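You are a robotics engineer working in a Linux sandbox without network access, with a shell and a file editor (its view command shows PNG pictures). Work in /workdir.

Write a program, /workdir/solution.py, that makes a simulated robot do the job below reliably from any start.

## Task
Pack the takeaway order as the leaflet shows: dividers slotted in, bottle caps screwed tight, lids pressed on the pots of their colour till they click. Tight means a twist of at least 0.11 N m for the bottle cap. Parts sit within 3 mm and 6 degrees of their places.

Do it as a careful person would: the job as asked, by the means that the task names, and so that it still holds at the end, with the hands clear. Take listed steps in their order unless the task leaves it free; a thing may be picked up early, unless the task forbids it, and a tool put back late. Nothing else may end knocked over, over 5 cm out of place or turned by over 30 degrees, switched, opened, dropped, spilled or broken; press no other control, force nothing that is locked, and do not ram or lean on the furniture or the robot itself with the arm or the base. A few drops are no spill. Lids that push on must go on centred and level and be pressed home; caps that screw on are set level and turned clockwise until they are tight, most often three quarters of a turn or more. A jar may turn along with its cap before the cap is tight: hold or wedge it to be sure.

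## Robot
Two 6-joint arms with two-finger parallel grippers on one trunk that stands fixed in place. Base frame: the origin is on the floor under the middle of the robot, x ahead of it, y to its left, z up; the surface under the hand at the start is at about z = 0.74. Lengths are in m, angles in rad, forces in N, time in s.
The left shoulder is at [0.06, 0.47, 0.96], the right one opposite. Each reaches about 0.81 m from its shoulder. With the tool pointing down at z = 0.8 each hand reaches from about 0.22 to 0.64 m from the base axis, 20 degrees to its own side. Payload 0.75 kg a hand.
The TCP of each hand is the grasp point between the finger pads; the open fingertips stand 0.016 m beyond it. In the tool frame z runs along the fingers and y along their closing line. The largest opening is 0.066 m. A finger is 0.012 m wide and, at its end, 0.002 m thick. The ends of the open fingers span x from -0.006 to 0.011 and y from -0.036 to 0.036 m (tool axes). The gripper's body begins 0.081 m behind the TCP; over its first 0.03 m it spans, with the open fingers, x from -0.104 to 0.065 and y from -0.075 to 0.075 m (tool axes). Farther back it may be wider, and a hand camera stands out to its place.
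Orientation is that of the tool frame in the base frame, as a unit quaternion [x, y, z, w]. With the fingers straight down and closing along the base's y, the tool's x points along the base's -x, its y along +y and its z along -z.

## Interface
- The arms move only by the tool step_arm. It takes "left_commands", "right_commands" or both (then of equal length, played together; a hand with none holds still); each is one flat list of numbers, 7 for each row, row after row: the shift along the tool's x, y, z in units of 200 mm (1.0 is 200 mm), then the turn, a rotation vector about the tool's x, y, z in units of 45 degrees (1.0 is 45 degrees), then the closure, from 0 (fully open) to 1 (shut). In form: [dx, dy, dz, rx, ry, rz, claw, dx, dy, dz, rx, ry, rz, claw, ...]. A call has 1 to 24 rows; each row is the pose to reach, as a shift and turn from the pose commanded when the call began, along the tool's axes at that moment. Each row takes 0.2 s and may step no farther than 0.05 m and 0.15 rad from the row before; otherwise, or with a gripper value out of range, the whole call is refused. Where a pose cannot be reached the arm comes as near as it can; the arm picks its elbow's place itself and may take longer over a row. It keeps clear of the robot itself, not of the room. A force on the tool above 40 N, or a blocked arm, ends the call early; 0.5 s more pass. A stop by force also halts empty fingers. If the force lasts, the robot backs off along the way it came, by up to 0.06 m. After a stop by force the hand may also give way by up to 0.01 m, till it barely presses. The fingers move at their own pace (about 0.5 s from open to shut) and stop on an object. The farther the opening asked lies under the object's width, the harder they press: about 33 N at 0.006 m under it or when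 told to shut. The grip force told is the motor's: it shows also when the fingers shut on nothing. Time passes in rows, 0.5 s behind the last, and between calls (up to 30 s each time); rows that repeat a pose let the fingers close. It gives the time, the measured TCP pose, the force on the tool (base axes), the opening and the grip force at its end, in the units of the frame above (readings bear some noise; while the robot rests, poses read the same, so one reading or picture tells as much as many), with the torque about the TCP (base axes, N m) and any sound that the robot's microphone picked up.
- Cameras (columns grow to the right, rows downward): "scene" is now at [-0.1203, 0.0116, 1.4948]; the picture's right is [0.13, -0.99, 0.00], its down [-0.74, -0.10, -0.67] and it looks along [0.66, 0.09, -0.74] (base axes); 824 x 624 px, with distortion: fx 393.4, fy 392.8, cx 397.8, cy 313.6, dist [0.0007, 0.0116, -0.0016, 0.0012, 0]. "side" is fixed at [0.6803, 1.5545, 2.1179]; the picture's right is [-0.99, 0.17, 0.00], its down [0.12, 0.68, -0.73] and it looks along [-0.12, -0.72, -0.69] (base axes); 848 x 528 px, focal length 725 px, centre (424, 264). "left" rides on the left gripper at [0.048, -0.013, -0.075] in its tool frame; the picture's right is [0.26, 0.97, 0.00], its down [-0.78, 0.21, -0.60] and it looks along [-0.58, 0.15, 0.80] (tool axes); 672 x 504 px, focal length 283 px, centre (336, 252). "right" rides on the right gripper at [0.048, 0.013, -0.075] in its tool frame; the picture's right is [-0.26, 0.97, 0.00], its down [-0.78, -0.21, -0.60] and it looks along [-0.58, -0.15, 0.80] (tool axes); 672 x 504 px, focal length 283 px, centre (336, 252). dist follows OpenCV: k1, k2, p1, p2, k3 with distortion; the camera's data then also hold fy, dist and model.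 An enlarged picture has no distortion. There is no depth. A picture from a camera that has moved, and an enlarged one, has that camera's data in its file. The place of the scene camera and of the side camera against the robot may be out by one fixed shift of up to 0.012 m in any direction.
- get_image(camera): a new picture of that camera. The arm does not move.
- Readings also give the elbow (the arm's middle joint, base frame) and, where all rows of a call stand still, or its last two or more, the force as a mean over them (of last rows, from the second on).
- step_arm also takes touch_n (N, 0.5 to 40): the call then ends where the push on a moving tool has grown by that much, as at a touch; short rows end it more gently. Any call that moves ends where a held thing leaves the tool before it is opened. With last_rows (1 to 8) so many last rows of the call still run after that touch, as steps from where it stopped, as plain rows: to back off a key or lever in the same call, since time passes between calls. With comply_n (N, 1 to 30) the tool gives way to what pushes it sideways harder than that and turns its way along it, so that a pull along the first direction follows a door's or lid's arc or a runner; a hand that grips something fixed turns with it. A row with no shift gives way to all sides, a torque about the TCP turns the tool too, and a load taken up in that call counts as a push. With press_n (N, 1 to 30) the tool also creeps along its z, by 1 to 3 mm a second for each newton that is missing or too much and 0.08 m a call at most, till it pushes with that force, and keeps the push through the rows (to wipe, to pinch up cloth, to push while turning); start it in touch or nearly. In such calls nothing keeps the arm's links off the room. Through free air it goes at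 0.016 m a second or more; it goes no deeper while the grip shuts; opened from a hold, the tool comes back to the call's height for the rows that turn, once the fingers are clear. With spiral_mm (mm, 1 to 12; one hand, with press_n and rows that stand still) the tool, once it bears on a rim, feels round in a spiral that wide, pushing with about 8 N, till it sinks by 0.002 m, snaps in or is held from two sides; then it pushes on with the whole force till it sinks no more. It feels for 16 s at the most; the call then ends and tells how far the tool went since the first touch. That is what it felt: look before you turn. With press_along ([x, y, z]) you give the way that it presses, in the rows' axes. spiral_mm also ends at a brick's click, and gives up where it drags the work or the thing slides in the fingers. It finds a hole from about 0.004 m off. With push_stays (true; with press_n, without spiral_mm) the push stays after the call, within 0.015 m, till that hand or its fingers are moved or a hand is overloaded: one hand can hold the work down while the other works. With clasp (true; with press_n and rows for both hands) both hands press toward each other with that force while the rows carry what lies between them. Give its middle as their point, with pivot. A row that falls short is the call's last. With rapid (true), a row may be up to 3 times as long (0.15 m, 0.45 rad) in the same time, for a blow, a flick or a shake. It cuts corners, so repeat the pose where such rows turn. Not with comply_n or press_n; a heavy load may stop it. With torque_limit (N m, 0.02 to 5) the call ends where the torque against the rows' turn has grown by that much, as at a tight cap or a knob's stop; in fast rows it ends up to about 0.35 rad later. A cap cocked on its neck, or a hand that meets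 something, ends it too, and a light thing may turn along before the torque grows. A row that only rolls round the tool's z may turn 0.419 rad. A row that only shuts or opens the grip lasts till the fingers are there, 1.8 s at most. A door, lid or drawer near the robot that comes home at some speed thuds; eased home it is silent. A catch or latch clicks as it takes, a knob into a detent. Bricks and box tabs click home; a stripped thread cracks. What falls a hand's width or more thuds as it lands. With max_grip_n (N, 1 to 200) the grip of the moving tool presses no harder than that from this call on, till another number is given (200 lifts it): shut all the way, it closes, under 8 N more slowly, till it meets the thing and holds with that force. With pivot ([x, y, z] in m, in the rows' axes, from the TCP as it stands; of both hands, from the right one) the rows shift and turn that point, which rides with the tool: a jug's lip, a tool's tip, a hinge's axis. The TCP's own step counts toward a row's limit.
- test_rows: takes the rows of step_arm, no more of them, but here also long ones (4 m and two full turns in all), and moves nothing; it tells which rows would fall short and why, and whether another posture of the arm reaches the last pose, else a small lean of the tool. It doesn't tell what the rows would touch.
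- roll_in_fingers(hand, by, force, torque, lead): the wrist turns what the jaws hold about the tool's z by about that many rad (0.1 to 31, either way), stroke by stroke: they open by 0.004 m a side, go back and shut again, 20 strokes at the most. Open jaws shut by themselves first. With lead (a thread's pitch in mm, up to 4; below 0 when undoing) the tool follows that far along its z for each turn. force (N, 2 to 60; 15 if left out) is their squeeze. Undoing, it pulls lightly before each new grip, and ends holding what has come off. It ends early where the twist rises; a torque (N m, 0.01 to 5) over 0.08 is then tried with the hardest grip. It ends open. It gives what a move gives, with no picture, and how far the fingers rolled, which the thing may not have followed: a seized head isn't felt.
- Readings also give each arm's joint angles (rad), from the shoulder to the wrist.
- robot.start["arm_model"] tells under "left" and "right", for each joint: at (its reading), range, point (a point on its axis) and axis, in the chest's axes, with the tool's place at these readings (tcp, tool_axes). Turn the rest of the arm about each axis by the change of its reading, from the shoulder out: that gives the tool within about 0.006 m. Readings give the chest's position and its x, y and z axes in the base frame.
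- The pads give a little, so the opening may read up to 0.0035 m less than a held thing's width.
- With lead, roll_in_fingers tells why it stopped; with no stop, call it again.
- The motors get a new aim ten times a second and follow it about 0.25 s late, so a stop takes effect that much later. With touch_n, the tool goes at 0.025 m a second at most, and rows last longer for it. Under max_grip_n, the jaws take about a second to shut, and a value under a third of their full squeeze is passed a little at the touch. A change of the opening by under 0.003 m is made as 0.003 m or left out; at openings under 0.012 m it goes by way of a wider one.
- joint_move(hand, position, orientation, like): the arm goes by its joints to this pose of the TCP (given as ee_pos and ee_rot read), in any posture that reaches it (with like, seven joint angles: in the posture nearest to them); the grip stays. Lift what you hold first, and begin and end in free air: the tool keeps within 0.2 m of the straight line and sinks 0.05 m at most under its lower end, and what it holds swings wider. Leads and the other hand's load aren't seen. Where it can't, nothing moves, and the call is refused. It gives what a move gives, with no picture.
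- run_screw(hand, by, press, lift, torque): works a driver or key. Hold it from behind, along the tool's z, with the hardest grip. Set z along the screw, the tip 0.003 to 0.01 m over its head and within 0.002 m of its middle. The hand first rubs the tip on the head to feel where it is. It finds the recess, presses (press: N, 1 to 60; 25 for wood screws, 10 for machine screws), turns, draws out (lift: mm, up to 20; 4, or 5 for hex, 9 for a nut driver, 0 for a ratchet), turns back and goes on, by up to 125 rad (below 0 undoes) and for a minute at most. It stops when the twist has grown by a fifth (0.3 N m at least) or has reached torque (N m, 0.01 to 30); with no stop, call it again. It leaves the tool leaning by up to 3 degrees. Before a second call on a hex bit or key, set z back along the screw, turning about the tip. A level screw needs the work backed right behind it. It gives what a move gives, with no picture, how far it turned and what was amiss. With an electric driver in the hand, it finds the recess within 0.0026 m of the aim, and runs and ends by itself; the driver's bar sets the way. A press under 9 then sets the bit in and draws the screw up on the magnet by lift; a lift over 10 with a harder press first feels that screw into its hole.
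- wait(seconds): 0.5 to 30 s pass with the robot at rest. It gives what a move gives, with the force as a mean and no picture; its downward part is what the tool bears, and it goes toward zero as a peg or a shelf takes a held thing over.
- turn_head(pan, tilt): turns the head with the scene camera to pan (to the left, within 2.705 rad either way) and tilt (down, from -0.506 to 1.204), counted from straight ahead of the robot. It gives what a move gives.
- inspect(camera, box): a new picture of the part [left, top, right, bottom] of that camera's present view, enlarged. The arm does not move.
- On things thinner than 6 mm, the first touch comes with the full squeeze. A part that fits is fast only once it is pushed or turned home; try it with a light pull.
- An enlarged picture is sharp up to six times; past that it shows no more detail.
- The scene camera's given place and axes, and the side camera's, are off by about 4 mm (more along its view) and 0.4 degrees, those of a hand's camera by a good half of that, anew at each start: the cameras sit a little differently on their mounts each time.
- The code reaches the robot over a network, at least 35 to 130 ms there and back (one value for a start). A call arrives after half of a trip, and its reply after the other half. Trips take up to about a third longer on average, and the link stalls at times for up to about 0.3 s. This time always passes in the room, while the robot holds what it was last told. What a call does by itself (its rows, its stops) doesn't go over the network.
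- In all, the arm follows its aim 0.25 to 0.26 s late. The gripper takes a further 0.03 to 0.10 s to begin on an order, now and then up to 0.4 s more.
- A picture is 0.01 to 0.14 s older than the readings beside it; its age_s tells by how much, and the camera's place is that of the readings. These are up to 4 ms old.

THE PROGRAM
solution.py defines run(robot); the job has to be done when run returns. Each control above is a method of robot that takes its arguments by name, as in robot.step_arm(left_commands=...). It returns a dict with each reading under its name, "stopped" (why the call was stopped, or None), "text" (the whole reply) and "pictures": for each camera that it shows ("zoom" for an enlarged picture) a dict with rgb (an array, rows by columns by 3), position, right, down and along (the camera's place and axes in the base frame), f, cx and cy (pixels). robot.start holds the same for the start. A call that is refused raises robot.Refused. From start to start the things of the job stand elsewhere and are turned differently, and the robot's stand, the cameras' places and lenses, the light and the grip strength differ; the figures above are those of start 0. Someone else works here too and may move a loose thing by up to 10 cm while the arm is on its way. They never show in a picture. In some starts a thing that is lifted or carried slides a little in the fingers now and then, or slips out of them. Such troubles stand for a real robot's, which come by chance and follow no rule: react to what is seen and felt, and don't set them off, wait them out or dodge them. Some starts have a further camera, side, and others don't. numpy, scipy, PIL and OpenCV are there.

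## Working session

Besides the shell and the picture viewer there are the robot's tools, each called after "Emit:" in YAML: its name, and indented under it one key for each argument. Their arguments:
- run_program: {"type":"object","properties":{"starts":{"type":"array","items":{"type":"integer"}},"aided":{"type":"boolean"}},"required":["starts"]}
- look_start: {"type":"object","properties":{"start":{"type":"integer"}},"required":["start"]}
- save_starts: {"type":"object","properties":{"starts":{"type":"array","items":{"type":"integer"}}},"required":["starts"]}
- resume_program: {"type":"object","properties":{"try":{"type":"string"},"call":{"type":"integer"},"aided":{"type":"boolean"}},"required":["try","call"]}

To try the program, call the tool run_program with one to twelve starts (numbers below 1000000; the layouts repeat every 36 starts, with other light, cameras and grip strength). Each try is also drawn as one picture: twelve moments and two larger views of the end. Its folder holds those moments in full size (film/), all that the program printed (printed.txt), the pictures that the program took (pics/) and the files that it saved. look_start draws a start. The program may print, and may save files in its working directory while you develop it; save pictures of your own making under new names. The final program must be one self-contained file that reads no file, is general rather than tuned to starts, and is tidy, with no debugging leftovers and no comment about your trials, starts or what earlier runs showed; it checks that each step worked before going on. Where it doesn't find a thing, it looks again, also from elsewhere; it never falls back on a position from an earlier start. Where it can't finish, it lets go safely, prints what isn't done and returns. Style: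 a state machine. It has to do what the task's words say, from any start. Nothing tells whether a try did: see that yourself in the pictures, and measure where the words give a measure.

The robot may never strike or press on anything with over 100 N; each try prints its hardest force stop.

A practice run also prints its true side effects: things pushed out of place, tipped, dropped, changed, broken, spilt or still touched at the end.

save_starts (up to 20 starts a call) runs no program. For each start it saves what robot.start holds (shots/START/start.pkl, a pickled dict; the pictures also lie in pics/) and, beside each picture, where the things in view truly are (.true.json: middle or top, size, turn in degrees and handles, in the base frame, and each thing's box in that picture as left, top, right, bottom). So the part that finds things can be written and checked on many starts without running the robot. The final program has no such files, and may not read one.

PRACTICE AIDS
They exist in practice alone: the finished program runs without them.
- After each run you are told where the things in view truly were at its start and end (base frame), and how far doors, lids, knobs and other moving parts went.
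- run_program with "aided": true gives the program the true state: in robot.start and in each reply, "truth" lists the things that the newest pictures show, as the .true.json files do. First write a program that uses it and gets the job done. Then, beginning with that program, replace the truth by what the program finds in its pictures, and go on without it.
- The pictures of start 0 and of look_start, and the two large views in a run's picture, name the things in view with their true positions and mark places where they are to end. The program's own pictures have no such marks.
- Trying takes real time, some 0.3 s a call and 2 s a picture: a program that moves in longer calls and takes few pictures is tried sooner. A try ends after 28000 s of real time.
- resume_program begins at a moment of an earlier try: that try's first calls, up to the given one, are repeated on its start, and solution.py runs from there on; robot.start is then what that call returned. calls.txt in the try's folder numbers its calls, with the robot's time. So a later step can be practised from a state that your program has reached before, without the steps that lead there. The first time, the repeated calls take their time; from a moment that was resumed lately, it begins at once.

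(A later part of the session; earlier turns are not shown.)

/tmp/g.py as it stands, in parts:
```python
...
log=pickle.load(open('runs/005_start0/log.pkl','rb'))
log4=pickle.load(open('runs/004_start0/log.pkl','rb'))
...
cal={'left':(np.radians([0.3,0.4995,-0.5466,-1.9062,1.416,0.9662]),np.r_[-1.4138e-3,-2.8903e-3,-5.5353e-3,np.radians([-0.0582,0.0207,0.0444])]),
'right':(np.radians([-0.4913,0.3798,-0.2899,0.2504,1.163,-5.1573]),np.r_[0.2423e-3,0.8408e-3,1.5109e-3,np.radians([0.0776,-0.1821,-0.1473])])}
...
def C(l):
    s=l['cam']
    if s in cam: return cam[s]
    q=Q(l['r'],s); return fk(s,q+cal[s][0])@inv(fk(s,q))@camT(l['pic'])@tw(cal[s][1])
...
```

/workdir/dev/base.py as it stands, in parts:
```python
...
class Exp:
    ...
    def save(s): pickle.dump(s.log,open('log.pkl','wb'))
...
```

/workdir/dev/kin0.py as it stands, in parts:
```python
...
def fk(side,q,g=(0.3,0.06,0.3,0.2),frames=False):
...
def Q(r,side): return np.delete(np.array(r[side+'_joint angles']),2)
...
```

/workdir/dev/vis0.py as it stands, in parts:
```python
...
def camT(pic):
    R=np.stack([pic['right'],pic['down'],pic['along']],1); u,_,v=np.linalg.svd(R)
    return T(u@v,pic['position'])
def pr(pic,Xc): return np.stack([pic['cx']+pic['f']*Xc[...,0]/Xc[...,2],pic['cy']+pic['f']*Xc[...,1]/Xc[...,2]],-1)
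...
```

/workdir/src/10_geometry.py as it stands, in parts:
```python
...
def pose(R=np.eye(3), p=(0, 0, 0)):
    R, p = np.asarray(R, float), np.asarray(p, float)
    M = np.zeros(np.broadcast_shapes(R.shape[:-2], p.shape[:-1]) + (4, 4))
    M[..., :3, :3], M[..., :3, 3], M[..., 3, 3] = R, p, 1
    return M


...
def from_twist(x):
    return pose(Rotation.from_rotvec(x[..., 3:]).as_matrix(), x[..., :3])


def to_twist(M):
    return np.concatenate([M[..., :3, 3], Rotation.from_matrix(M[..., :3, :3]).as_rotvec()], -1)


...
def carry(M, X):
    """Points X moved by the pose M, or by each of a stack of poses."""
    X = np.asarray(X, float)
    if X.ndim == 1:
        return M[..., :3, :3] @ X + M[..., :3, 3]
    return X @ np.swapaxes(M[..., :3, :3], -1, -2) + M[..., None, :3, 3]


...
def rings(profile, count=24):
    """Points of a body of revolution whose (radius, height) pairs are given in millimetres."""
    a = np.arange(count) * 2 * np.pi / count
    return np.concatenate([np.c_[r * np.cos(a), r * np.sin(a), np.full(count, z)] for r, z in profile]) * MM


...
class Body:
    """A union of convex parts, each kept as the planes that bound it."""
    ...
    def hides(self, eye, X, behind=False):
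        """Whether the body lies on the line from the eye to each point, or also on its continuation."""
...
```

View /tmp/a.png

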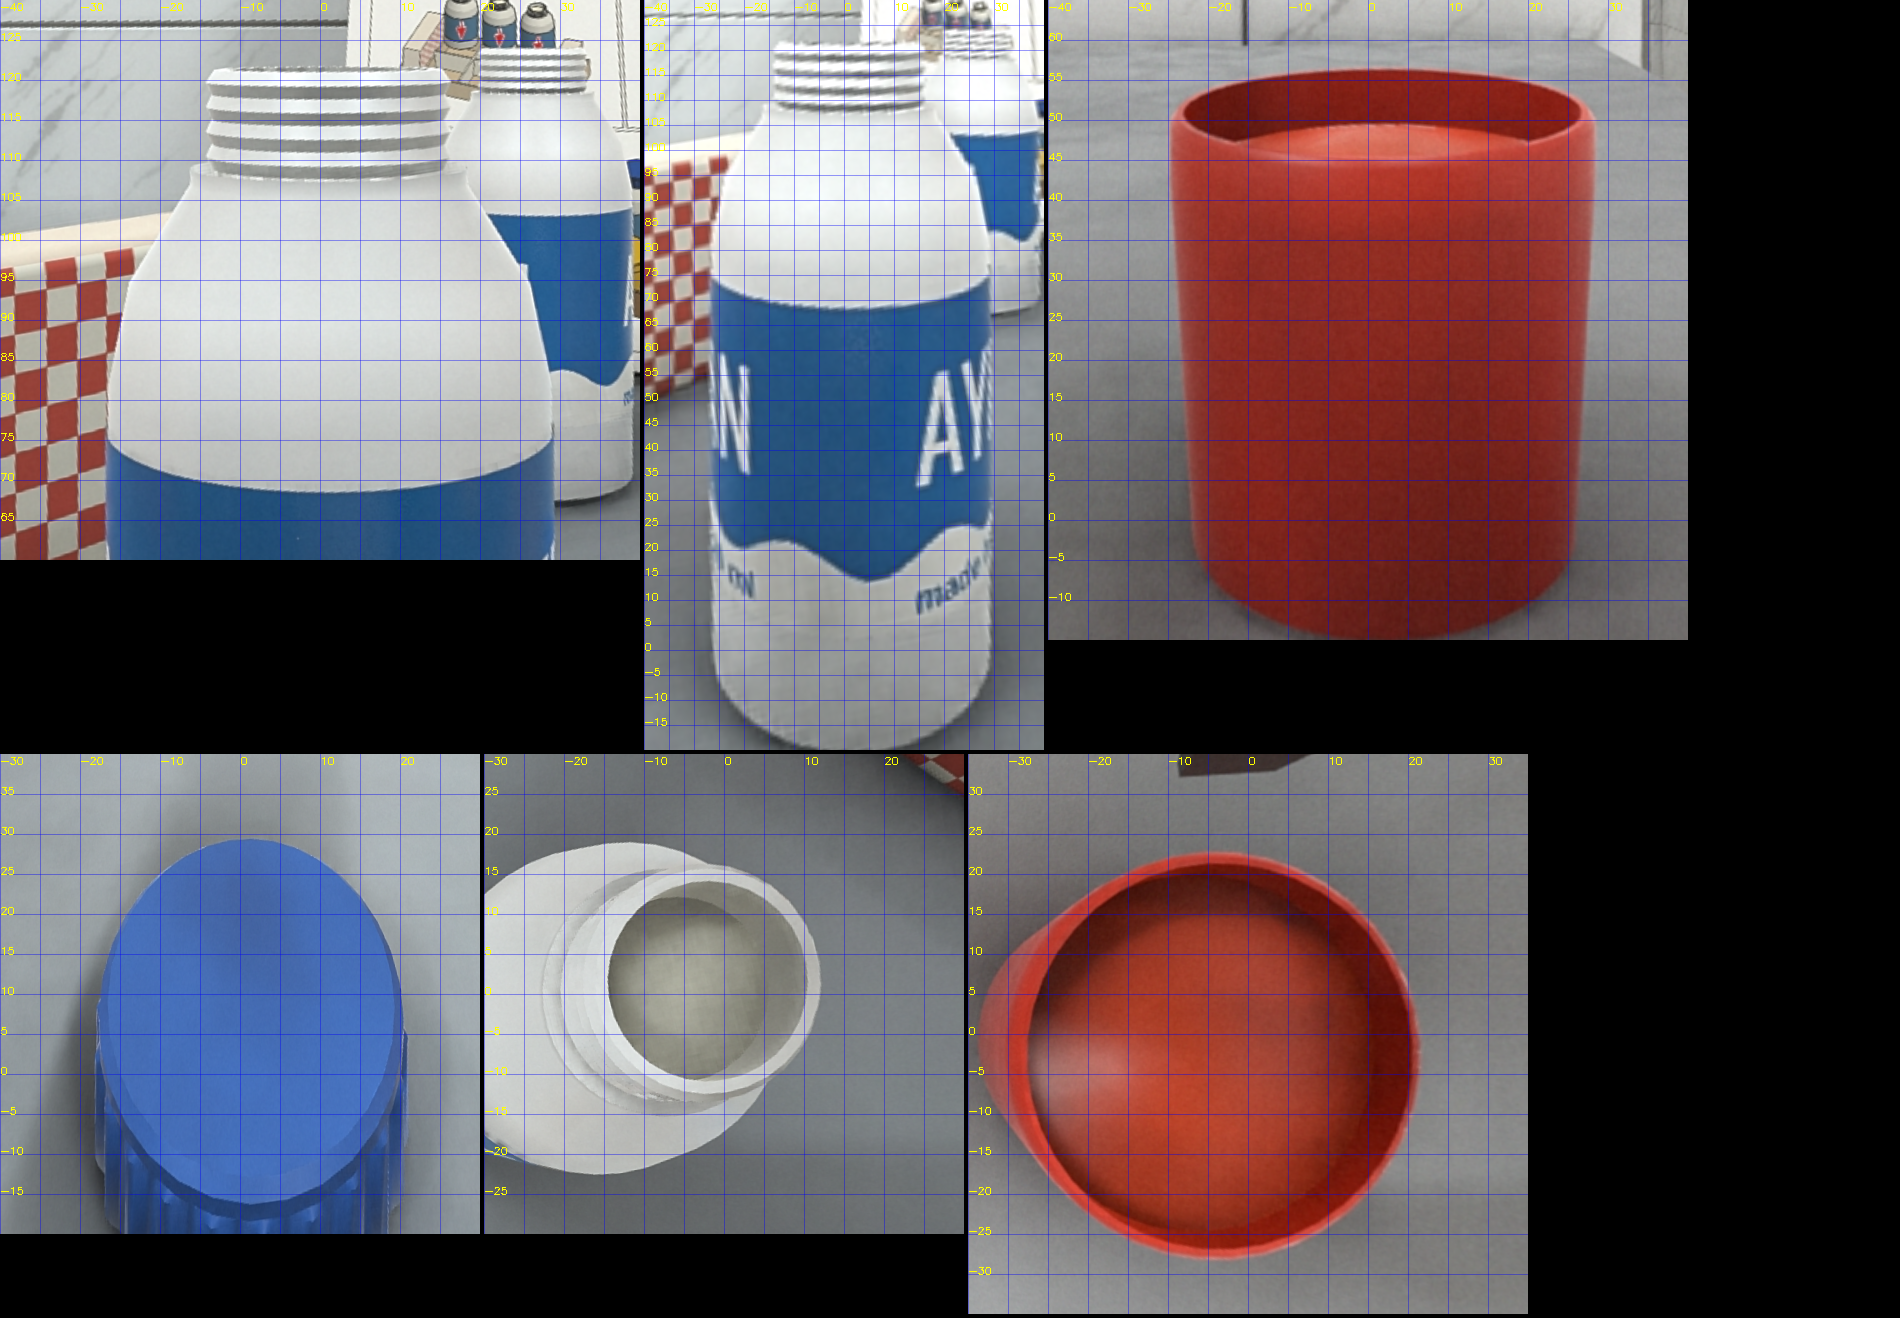

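```bash
cd /workdir/src && cat > 20_shapes.py <<'E'


# ------------------------------------------------------------------------------------------------------ shapes
# A shape's origin is the middle of its foot, with z up and x along its length. Sizes are in millimetres.
# A visible edge names the colour channel that rises across it, towards its `inward` side.

LIGHT, WARM, BLUE, RED, YELLOW, GREEN, DARK, ANY = range(8)


def line(a, b, inward, channel, spacing=5.0):
    """Edge samples along a straight line, as rows of point, tangent, inward direction and channel."""
    a, b = np.array(a, float), np.array(b, float)
    count = max(2, int(norm(b - a) / spacing))
    t = (np.arange(count)[:, None] + 0.5) / count
    rest = np.r_[(b - a) / norm(b - a), inward, channel]
    return np.c_[(a + t * (b - a)) * MM, np.tile(rest, (count, 1))]


def circle(radius, height, outward, up, channel, count=40):
    """Edge samples round the z axis; the channel rises along the given mix of outward and up."""
    a = np.arange(count) * 2 * np.pi / count
    c, s, one = np.cos(a), np.sin(a), np.ones(count)
    return np.c_[radius * MM * c, radius * MM * s, height * MM * one, -s, c, 0 * one,
                 outward * c, outward * s, up * one, channel * one]


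def rounded_box(length, width, height, radius):
    steps = np.linspace(0, np.pi / 2, 4)
    ball = np.array([[np.cos(a) * np.cos(b), np.sin(a) * np.cos(b), np.sin(b)] for a in steps for b in steps])
    octant = np.unique((np.array([length, width, height]) / 2 - radius + radius * ball).round(6), axis=0)
    corners = np.concatenate([octant * signs for signs in itertools.product((1, -1), repeat=3)])
    return (corners + [0, 0, height / 2]) * MM


@dataclass(eq=False)
class Shape:
    body: Body
    colour: str
    outlines: tuple = ()        # convex point sets, each with (lowest z, highest z, channel) bands of its outline
    edges: np.ndarray = None
    round: bool = False

    @property
    def size(self):
        return self.body.high - self.body.low


def whole(channel):
    return ((-1000, 1000, channel),)


def turned_shape(profile, colour, channel, edges=None):
    return Shape(Body(rings(profile)), colour, ((rings(profile, 72), whole(channel)),), edges, True)


def carrier_shape():
    x, y, z, wall, inner = 138, 66.5, 34, 3, 96
    parts, edges = [box((-x, x), (-y, y), (0, FLOOR / MM))], []
    for s in (1, -1):
        parts += [box((-x, x), (s * y, s * (y - wall)), (0, z)), box((s * x, s * (x - wall)), (-y, y), (0, z))]
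        edges += [line((-x + 4, s * y, z), (x - 4, s * y, z), (0, -s, 0), WARM, 7),
                  line((-inner + 4, s * (y - wall), z), (inner - 4, s * (y - wall), z), (0, s, 0), WARM, 7),
                  line((s * x, -y + 4, z), (s * x, y - 4, z), (-s, 0, 0), WARM, 6),
                  line((s * (x - wall), -y + 6, z), (s * (x - wall), y - 6, z), (s, 0, 0), WARM, 6)]
        for u in (1, -1):
            parts.append(box((s * inner, s * (inner + wall)), (u * 1.9, u * y), (0, z)))
            edges += [line((s * inner, u * 6, z), (s * inner, u * (y - 6), z), (s, 0, 0), WARM, 6),
                      line((s * (inner + wall), u * 6, z), (s * (inner + wall), u * (y - 6), z), (-s, 0, 0), WARM, 6)]
    return Shape(Body(*parts), 'card', (), np.concatenate(edges))


def divider_shape(half, foot, top_slots):
    """A plate whose lower part is `foot` long from the middle, with slots from above or else one from below."""
    h, t, slot, step = 38, 1.5, 1.9, 16
    ends = [-half, *np.add.outer(top_slots, [-3.5, 3.5]).ravel(), half]
    edges = []
    for s in (1, -1):
        edges += [line((a + 1, s * t, h), (b - 1, s * t, h), (0, -s, 0), LIGHT, 4) for a, b in zip(ends[::2], ends[1::2])]
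        for u in (1, -1):
            edges += [line((u * half, s * t, step + 2), (u * half, s * t, h - 1), (1, 0, 0), ANY, 2.5),
                      line((u * foot, s * t, 4), (u * foot, s * t, step - 1), (1, 0, 0), ANY, 2.5),
                      line((u * 6, s * t, 0), (u * (foot - 4), s * t, 0), (0, 0, 1), ANY, 7)]
            edges += [line((x + u * slot, s * t, 21), (x + u * slot, s * t, 35), (1, 0, 0), ANY, 3.5) for x in top_slots]
            if not top_slots:
                edges.append(line((u * slot, s * t, 3), (u * slot, s * t, 17), (1, 0, 0), ANY, 3.5))
    body = Body(box((-half, half), (-t, t), (step, h)), box((-foot, foot), (-t, t), (0, step + 1)))
    return Shape(body, 'board', (), np.concatenate(edges))


def bottle_shape():
    belly = [(24, 0), (26.2, 1.2), (27, 4), (27, 78), (26.3, 85), (24.7, 92), (22, 99), (17.3, 106.5)]
    neck = [(15, 108), (15, 119), (14.4, 120)]
    outlines = ((rings(belly, 72), ((-1, 26, LIGHT), (40, 75, BLUE), (79, 105, LIGHT))),
                (rings(neck, 72), ((110, 121, LIGHT),)))
    edges = np.concatenate([circle(27, 76.5, 0, -1, BLUE, 60), circle(12.8, 120, 1, 0, LIGHT)])
    return Shape(Body(rings(belly[:1] + belly[2:4] + belly[5:]), rings([(15, 106), (15, 120)])),
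                 'white', outlines, edges, True)


def toast_shape():
    return Shape(Body(rounded_box(112, 29, 80, 4)[::1]), 'toast', ((rounded_box(112, 29, 80, 4), whole(WARM)),))


def rack_shape():
    base = box((-85, 85), (-55, 55), (0, 7))
    return Shape(Body(base, box((-50, -40), (-48, 48), (0, 17)), box((40, 50), (-48, 48), (0, 17))), 'blue',
                 ((base, whole(BLUE)),))


FLOOR = 3 * MM
SAUCES = {'red': RED, 'yellow': YELLOW, 'green': GREEN}
SHAPES = {
    'carrier': carrier_shape(),
    'rack': rack_shape(),
    'long divider': divider_shape(99, 95.5, (-32.5, 32.5)),
    'short divider': divider_shape(63, 63, ()),
    'toast': toast_shape(),
    'bottle': bottle_shape(),
    'cap': turned_shape([(18.3, 0), (18.3, 13), (17.5, 15)], 'blue', BLUE),
    **{c + ' pot': turned_shape([(24, 0), (26, 3), (26, 49), (25, 52)], c, ch) for c, ch in SAUCES.items()},
    **{c + ' lid': turned_shape([(29.3, 0), (29.3, 9), (28.5, 10)], c, ch) for c, ch in SAUCES.items()},
}
E
cat > 30_vision.py <<'E'


# ------------------------------------------------------------------------------------------------------ vision

class View:
    """A picture, with its colours scaled so that the table is a neutral grey of 128."""

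    def __init__(self, picture, grey):
        self.f, self.centre = picture['f'], np.array([picture['cx'], picture['cy']])
        self.size = np.array(picture['rgb'].shape[1::-1])
        self.rgb = cv2.GaussianBlur(picture['rgb'].astype(np.float32), (0, 0), 0.7) * np.float32(128 / grey)
        self.channels = {}

    def project(self, X):
        return self.centre + self.f * X[..., :2] / np.maximum(X[..., 2:], 1e-3)

    def contains(self, pixels, border=3):
        return np.all((pixels > border) & (pixels < self.size - border), -1)

    def channel(self, which):
        if which not in self.channels:
            r, g, b = cv2.split(self.rgb)
            self.channels[which] = {LIGHT: lambda: (r + g + b) / 3, DARK: lambda: (r + g + b) / -3,
                                    WARM: lambda: 1.5 * r - 0.5 * b, BLUE: lambda: b - r,
                                    RED: lambda: r - g - np.abs(g - b), GREEN: lambda: 1.5 * (g - r),
                                    YELLOW: lambda: 1.5 * np.minimum(r, g) - 0.5 * r - b,
                                    ANY: lambda: self.rgb}[which]()
        return self.channels[which]

    def slopes(self, channel, pixels, normals, reach):
        """Offsets along the normals, and how steeply the channel rises there."""
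        s = np.arange(-np.ceil(reach) - 1, np.ceil(reach) + 1.01, 0.5)
        across = normals[:, None, ::-1] * [1, -1]
        spots = pixels[:, None] + s[:, None] * normals[:, None]
        profile = sum(sample(self.channel(channel), spots + k * across) for k in (-1.2, 0, 1.2)) / 3
        slope = profile[:, 2:] - profile[:, :-2]
        return s[1:-1], norm(slope, axis=2) / 1.7 if channel == ANY else slope

    def edge_maps(self, channel, low, high, slack):
        """For each of eight directions, how well an edge shows within `slack` pixels, in a part of the picture."""
        part = self.channel(channel)[low[1]:high[1], low[0]:high[0]]
        gx, gy = cv2.Sobel(part, -1, 1, 0) / 8, cv2.Sobel(part, -1, 0, 1) / 8
        disc = cv2.getStructuringElement(cv2.MORPH_ELLIPSE, (2 * slack + 1,) * 2)
        maps = []
        for a in np.arange(8) * np.pi / 4:
            c, s = np.float32(np.cos(a)), np.float32(np.sin(a))
            along, across = c * gx + s * gy, s * gx - c * gy
            if channel == ANY:
                along, across = norm(along, axis=2) / 1.7, norm(across, axis=2) / 1.7
            strength = np.clip((along - np.abs(across) - 1.5) / 8, 0, 1)
            maps.append(cv2.blur(cv2.dilate(strength, disc), (slack | 1,) * 2))
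        return np.array(maps)


def sample(image, pixels):
    spots = (pixels - 0.5).astype(np.float32)
    return cv2.remap(image, spots[..., 0], spots[..., 1], cv2.INTER_LINEAR, borderMode=cv2.BORDER_REPLICATE)


def outline_samples(view, M, points, bands):
    """Edge samples on the outline that a convex set of points has, seen from the camera."""
    seen = carry(M, points)
    if seen[:, 2].min() < 5 * MM:
        return np.zeros((0, 10))
    pixels = view.project(seen)
    order = cv2.convexHull(pixels.astype(np.float32), returnPoints=False)[:, 0]
    order = np.r_[order, order[0]]
    run = np.r_[0, np.cumsum(norm(np.diff(pixels[order], axis=0), axis=1))]
    count = int(np.clip(run[-1] / 3, 24, 130))
    at = (np.arange(count) + 0.5) * run[-1] / count
    k = np.searchsorted(run, at) - 1
    a, b = points[order[k]], points[order[k + 1]]
    X = a + ((at - run[k]) / (run[k + 1] - run[k]))[:, None] * (b - a)
    rows = np.c_[X, (b - a) / norm(b - a, axis=1)[:, None], points.mean(0) - X, np.full(count, -1)]
    for low, high, channel in bands:
        rows[(X[:, 2] >= low * MM) & (X[:, 2] <= high * MM), 9] = channel
    return rows[rows[:, 9] >= 0]


class Edges:
    """The edge samples of a shape that should show in a view, when its pose in the camera's frame is M."""

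    def __init__(self, view, shape, M, screens):
        rows = [outline_samples(view, M, points, bands) for points, bands in shape.outlines]
        rows = np.concatenate(rows + ([] if shape.edges is None else [shape.edges]))
        seen = carry(M, rows[:, :3])
        keep = (seen[:, 2] > 20 * MM) & view.contains(view.project(seen))
        keep[keep] = ~shape.body.hides(inv(M)[:3, 3], rows[keep, :3])
        for body, to_body, alike in screens:
            if keep.any():
                keep[keep] = ~body.hides(to_body[:3, 3], carry(to_body, seen[keep]), alike)
        rows, seen = rows[keep], seen[keep]
        self.points, self.channels, self.pixels = rows[:, :3], rows[:, 9].astype(int), view.project(seen)
        lens = np.zeros((len(rows), 2, 3))
        lens[:, 0, 0] = lens[:, 1, 1] = view.f
        lens[:, :, 2] = view.centre - self.pixels
        moves = lens @ M[:3, :3] / seen[:, 2, None, None]
        self.flow = np.concatenate([moves, np.cross(self.points[:, None], moves)], 2)
        tangent, inward = (np.einsum('nij,nj->ni', moves, rows[:, k:k + 3]) for k in (3, 6))
        normals = tangent[:, ::-1] * [1, -1] / (norm(tangent, axis=1)[:, None] + 1e-9)
        self.normals = normals * np.where((normals * inward).sum(1) < 0, -1, 1)[:, None]
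        self.rates = np.einsum('ni,nij->nj', self.normals, self.flow)

    def __len__(self):
        return len(self.points)

    def spread(self, cov):
        """How many pixels the samples may be off, for a given covariance of the pose."""
        return np.sqrt(np.percentile(np.einsum('nij,jk,nik->n', self.flow, cov, self.flow), 80))

    def offsets(self, view, reach):
        """How far along its normal each sample finds its edge in the picture; NaN where it finds none."""
        found = np.full(len(self), np.nan)
        for channel in np.unique(self.channels):
            mine = np.flatnonzero(self.channels == channel)
            s, slope = view.slopes(channel, self.pixels[mine], self.normals[mine], reach)
            before, here, after = slope[:, :-2], slope[:, 1:-1], slope[:, 2:]
            peaks = (here >= before) & (here > after) & (here > 4)
            merit = peaks * np.sqrt(np.clip(here, 0, 40)) * np.exp(-0.7 * (s[1:-1] / reach) ** 2)
            best = np.arange(len(mine)), merit.argmax(1)
            a, b, c = before[best], here[best], after[best]
            fine = s[1:-1][best[1]] + 0.25 * (a - c) / np.minimum(a - 2 * b + c, -1e-6)
            found[mine] = np.where(peaks[best], fine, np.nan)
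        return found


@dataclass
class Fit:
    twist: np.ndarray           # from the expected pose to the fitted one
    weight: np.ndarray          # information that the picture holds on the twist
    pull: np.ndarray            # weight times the twist that the picture alone would give
    expected: int               # edge samples that should show
    matched: int                # those of them that do
    surprise: float             # squared Mahalanobis length of the twist

    @property
    def share(self):
        return self.matched / max(self.expected, 1)

    @property
    def merit(self):
        return self.matched / (self.expected + 10) - 0.004 * self.surprise


def guess_twists(view, shape, M, cov, screens, rng):
    """A few poses within the uncertainty at which the picture shows many of the shape's edges, and their slack."""
    edges = Edges(view, shape, M, screens)
    spread = edges.spread(cov)
    slack = int(np.clip(spread / 4, 2, 7))
    pick = np.unique(np.linspace(0, len(edges) - 1, 90).astype(int))
    points, channels = edges.points[pick], edges.channels[pick]
    bins = np.round(np.arctan2(*edges.normals[pick].T[::-1]) / (np.pi / 4)).astype(int) % 8
    low = np.maximum(edges.pixels.min(0) - 4 * spread - 12, 0).astype(int)
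    high = np.minimum(edges.pixels.max(0) + 4 * spread + 12, view.size).astype(int)
    maps = {c: view.edge_maps(c, low, high, slack) for c in np.unique(channels)}
    root, precision = np.linalg.cholesky(cov), inv(cov)

    def rate(twists):
        pixels = view.project(carry(M @ from_twist(twists), points))
        inside = np.all((pixels >= low) & (pixels < high), -1)
        x, y = np.moveaxis(np.clip(pixels - low, 0, high - low - 1).astype(int), -1, 0)
        total = sum((m[bins[channels == c], y[:, channels == c], x[:, channels == c]] * inside[:, channels == c]).sum(1)
                    for c, m in maps.items())
        return total / len(pick) - 0.004 * np.einsum('ni,ij,nj->n', twists, precision, twists)

    twists = 1.3 * rng.standard_normal((int(np.clip(12 * spread ** 2, 200, 2500)), 6)) @ root.T
    for scale in (0.3, 0.12):
        best = twists[np.argsort(-rate(twists))[:25]]
        twists = np.r_[best, np.repeat(best, 16, 0) + scale * rng.standard_normal((400, 6)) @ root.T]
    guesses = []
    for twist in twists[np.argsort(-rate(twists))]:
        if all(np.abs(edges.rates @ (twist - other)).mean() > slack for other in guesses):
            guesses.append(twist)
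        if len(guesses) == 3:
            break
    return guesses, slack


def refine(view, shape, M, cov, screens, twist, reach):
    """Robust least squares on the edges, with an unknown common bias of the edges as a seventh value."""
    prior = np.zeros((7, 7))
    prior[:6, :6], prior[6, 6] = inv(cov), 1 / 0.3 ** 2
    reaches = [r for r in (reach, reach / 2) if r > 2.2] + [2.0, 1.5]
    for reach in reaches:
        edges = Edges(view, shape, M @ from_twist(twist), screens)
        offsets = edges.offsets(view, reach)
        ok = np.isfinite(offsets)
        if ok.sum() < 8:
            return Fit(twist, np.zeros((6, 6)), np.zeros(6), len(edges), 0, 0.0)
        J, offsets = np.c_[edges.rates, edges.channels != ANY][ok], offsets[ok]
        step = np.zeros(7)
        for scale in np.array([0.8, 0.5, 0.35, 0.3]) * reach:
            w = min(1, 50 / ok.sum()) / (0.3 * reach) ** 2 / (1 + ((offsets - J @ step) / scale) ** 2) ** 2
            H, g = J.T * w @ J, J.T * w @ offsets
            step = np.linalg.solve(H + prior, g - prior[:, :6] @ twist)
        start, twist = twist, to_twist(from_twist(twist) @ from_twist(step[:6]))
    share = H[:6, 6] / (H[6, 6] + prior[6, 6])
    weight = H[:6, :6] - np.outer(share, H[6, :6])
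    return Fit(twist, weight, g[:6] - share * g[6] + weight @ start, len(edges),
               int((np.abs(offsets - J @ step) < 0.9).sum()), twist @ prior[:6, :6] @ twist)


def fit_shape(view, shape, M, cov, screens, rng):
    """Fits a shape near its expected pose M in the camera's frame. None if too little of it should show."""
    edges = Edges(view, shape, M, screens)
    if len(edges) < 16:
        return None
    if shape.round:
        cov = cov * np.outer(*[[1, 1, 1, 1, 1, 0]] * 2)
    cov = cov + np.diag([0.1 * MM] * 3 + [0.05 * DEG] * 3) ** 2
    spread = edges.spread(cov)
    if spread < 6:
        fits = [refine(view, shape, M, cov, screens, np.zeros(6), 1 + 1.5 * spread)]
        if spread < 1.2 or fits[0].share > 0.8:
            return fits[0]
    else:
        fits = []
    guesses, slack = guess_twists(view, shape, M, cov, screens, rng)
    fits += [refine(view, shape, M, cov, screens, guess, 1.5 * slack + 1) for guess in guesses]
    return max(fits, key=lambda fit: fit.merit)
E
cd /workdir; cat > dev/lib.py <<'E'
"""Loads the source modules into one namespace, plus drawing helpers."""
import glob, sys, pickle, json, time
from PIL import Image
for _f in sorted(glob.glob('/workdir/src/[0-9]*.py')): exec(compile(open(_f).read(),_f,'exec'))
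np.set_printoptions(precision=4, suppress=True, linewidth=200)
def cam_of(pic):
    R=np.stack([pic['right'],pic['down'],pic['along']],1); u,_,v=np.linalg.svd(R)
    return pose(u@v,pic['position'])
def draw_edges(im,view,edges,k=1,col=None):
    off=edges.offsets(view,1.5) if len(edges) else []
    for p,o in zip(edges.pixels,off):
        c=col or ((0,255,0) if abs(o)<0.9 else (255,0,255))
        cv2.circle(im,(int((p[0]*k-.5)*16),int((p[1]*k-.5)*16)),int(11*max(1,k*0.7)),c,-1,cv2.LINE_AA,4)
    return im
def sheet(ims,fn='/tmp/a.png',Wd=2040):
    x=y=h=0; S=Image.new('RGB',(Wd,6000))
    for i in ims:
        if x+i.shape[1]>Wd: x=0;y+=h;h=0
        S.paste(Image.fromarray(i),(x,y)); x+=i.shape[1]+4; h=max(h,i.shape[0]+4)
    S.crop((0,0,Wd,y+h)).save(fn)
def label(im,t,y=14,c=(255,255,0)):
    cv2.putText(im,str(t),(3,y),0,0.45,(0,0,0),3); cv2.putText(im,str(t),(3,y),0,0.45,c,1); return im
E
cat > /tmp/f3.py <<'E'
import sys; sys.path.insert(0,'/tmp'); sys.path.insert(0,'dev')
from g import *
import lib
from lib import Shape,Body,View,Edges,fit_shape,DARK,MM,DEG,whole,draw_edges,sheet,label,from_twist
from scipy.optimize import least_squares
# finger: tip x0,x1,z,t ; base at z=-42: inner(-x), inner(+x), outer(+x), outer(-x)
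def finger(v,s):
    x0,x1,zt,y0,t,xa,ya,xb,yb,xc,yc,xd,yd=v
    P=np.array([[x0,y0,zt],[x1,y0,zt],[x1,y0+t,zt],[x0,y0+t,zt],[xa,ya,-42],[xb,yb,-42],[xc,yc,-42],[xd,yd,-42]])*MM
    return P*[1,s,1]
v0=np.array([-3,7,16,0,1.5,-20,4,19,4,19,24,-20,24.])
pics=[l for l in log4[26:30]]+[log4[k] for k in (33,36,40,49,52,55)]+[log[k] for k in (5,9,12,16)]
outs=[log4[k] for k in (16,17,20,21,24,25)]
def tool(l,s):
    q=Q(l['r'],s); return fk(s,q+cal[s][0])
NOM={'left':tw(np.array([0.0479,-0.0126,-0.0755,-0.5432,-0.4187,1.2648])),'right':tw(np.array([0.0479,0.0128,-0.0757,-0.4477,-0.5833,1.759]))}
views=[View(l['pic'],np.array([128.]*3)) for l in pics+outs]
def poses(x):
    out=[]
    for k,l in enumerate(pics):
        s=l['cam']; i=13+(0 if s=='left' else 6)
        out.append((inv(NOM[s]@tw(cal[s][1])@tw(x[i:i+6]*[MM,MM,MM,DEG,DEG,DEG])),l['r'][s+'_grip_width']))
    for k,l in enumerate(outs):
        i=25+6*(k//2)
        out.append((inv(C(l))@tool(l,'left')@tw(x[i:i+6]*[MM,MM,MM,DEG,DEG,DEG]),l['r']['left_grip_width']))
    return out
x=np.r_[v0,np.zeros(30)]
def edges(x,k,s,PP):
    M,w=PP[k]; P=finger(x[:13],s)
    sh=Shape(Body(P),'dark',((P,((-36 if k<len(pics) else -25,20,DARK),)),))
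    M2=M@T(p=[0,s*w/2,0])
    return Edges(views[k],sh,M2,[(Body(finger(x[:13],-s)),inv(M@T(p=[0,-s*w/2,0])),True)]),M2,P
def hulld(view,M,P,q):
    h=cv2.convexHull(view.project(ap(M,P)).astype('f4'),returnPoints=False)[:,0]; p=view.project(ap(M,P))[h]
    d=np.roll(p,-1,0)-p; n=np.c_[d[:,1],-d[:,0]]/np.linalg.norm(d,axis=1)[:,None]
    n*=np.sign(((p-p.mean(0))*n).sum(1))[:,None]
    return (q@n.T-(p*n).sum(1)).max(1)
for reach in (25,15,8,5,3,2):
    PP=poses(x); obs=[]
    for k in range(len(PP)):
        for s in (1,-1):
            e,M,P=edges(x,k,s,PP)
            if not len(e): continue
            o=e.offsets(views[k],reach); ok=np.isfinite(o)
            if k==len(pics)+4 and s<0: continue
            obs.append((k,s,(e.pixels+o[:,None]*e.normals)[ok]))
    def f(x):
        PP=poses(x)
        return np.concatenate([hulld(views[k],PP[k][0]@T(p=[0,s*PP[k][1]/2,0]),finger(x[:13],s),q)*0.5 for k,s,q in obs]+[(x[:13]-v0)/10,[(x[2]-16)*10],x[13:25]/np.tile([1.5,1.5,1.5,.1,.1,.1],2)*2,x[25:]/np.tile([3,3,3,.4,.4,.4],3)*2])
    r=least_squares(f,x,loss='soft_l1',f_scale=reach/8,max_nfev=12); x=r.x
    print(reach,np.median(abs(r.fun))*2,x[:13].round(2))
print(x[13:25],x[25:])
PP=poses(x); ims=[]
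for k in (0,2,3,7,10,12,14,15,16,17,18,19):
    im=(pics+outs)[k]['pic']['rgb'].copy()
    for s in (1,-1): draw_edges(im,views[k],edges(x,k,s,PP)[0])
    ims.append(im[:504,:672] if k<14 else im[60:564,76:748])
sheet(ims)
E
python3 /tmp/f3.py
```

```text
25 0.3254477014809538 [ -1.33   8.39  16.02  -0.2    2.04 -21.6    5.61  14.05   4.81  19.43  27.96 -22.94  28.33]
15 0.17998704011068867 [ -1.4    8.38  16.    -0.09   1.92 -22.25   5.78  14.42   4.83  19.78  27.68 -22.98  28.36]
8 0.14298915431135129 [ -1.38   8.51  15.98  -0.07   1.76 -22.25   5.73  13.94   4.92  19.95  27.62 -23.08  27.92]
5 0.11975591172850386 [ -1.4    8.57  15.99  -0.06   1.61 -22.14   5.68  14.18   4.96  20.02  27.5  -23.4   27.48]
3 0.1092649216827084 [ -1.41   8.58  15.99  -0.06   1.61 -22.09   5.65  15.23   5.18  20.05  27.41 -23.48  27.5 ]
2 0.10015349491382608 [ -1.4    8.59  15.99  -0.06   1.6  -22.06   5.64  15.63   5.26  20.06  27.4  -23.47  27.41]
[-0.1684  0.0744  0.3705 -0.0058  0.015  -0.126  -0.2055 -0.2548  0.6787  0.0026 -0.046   0.2352] [ 0.1216 -1.0991 -0.1661 -0.0002 -0.037   0.0902 -1.1775 -0.5813 -0.6559 -0.0828 -0.004   0.1234 -0.7504  1.0677 -0.1777  0.0282 -0.0029  0.1958]
```

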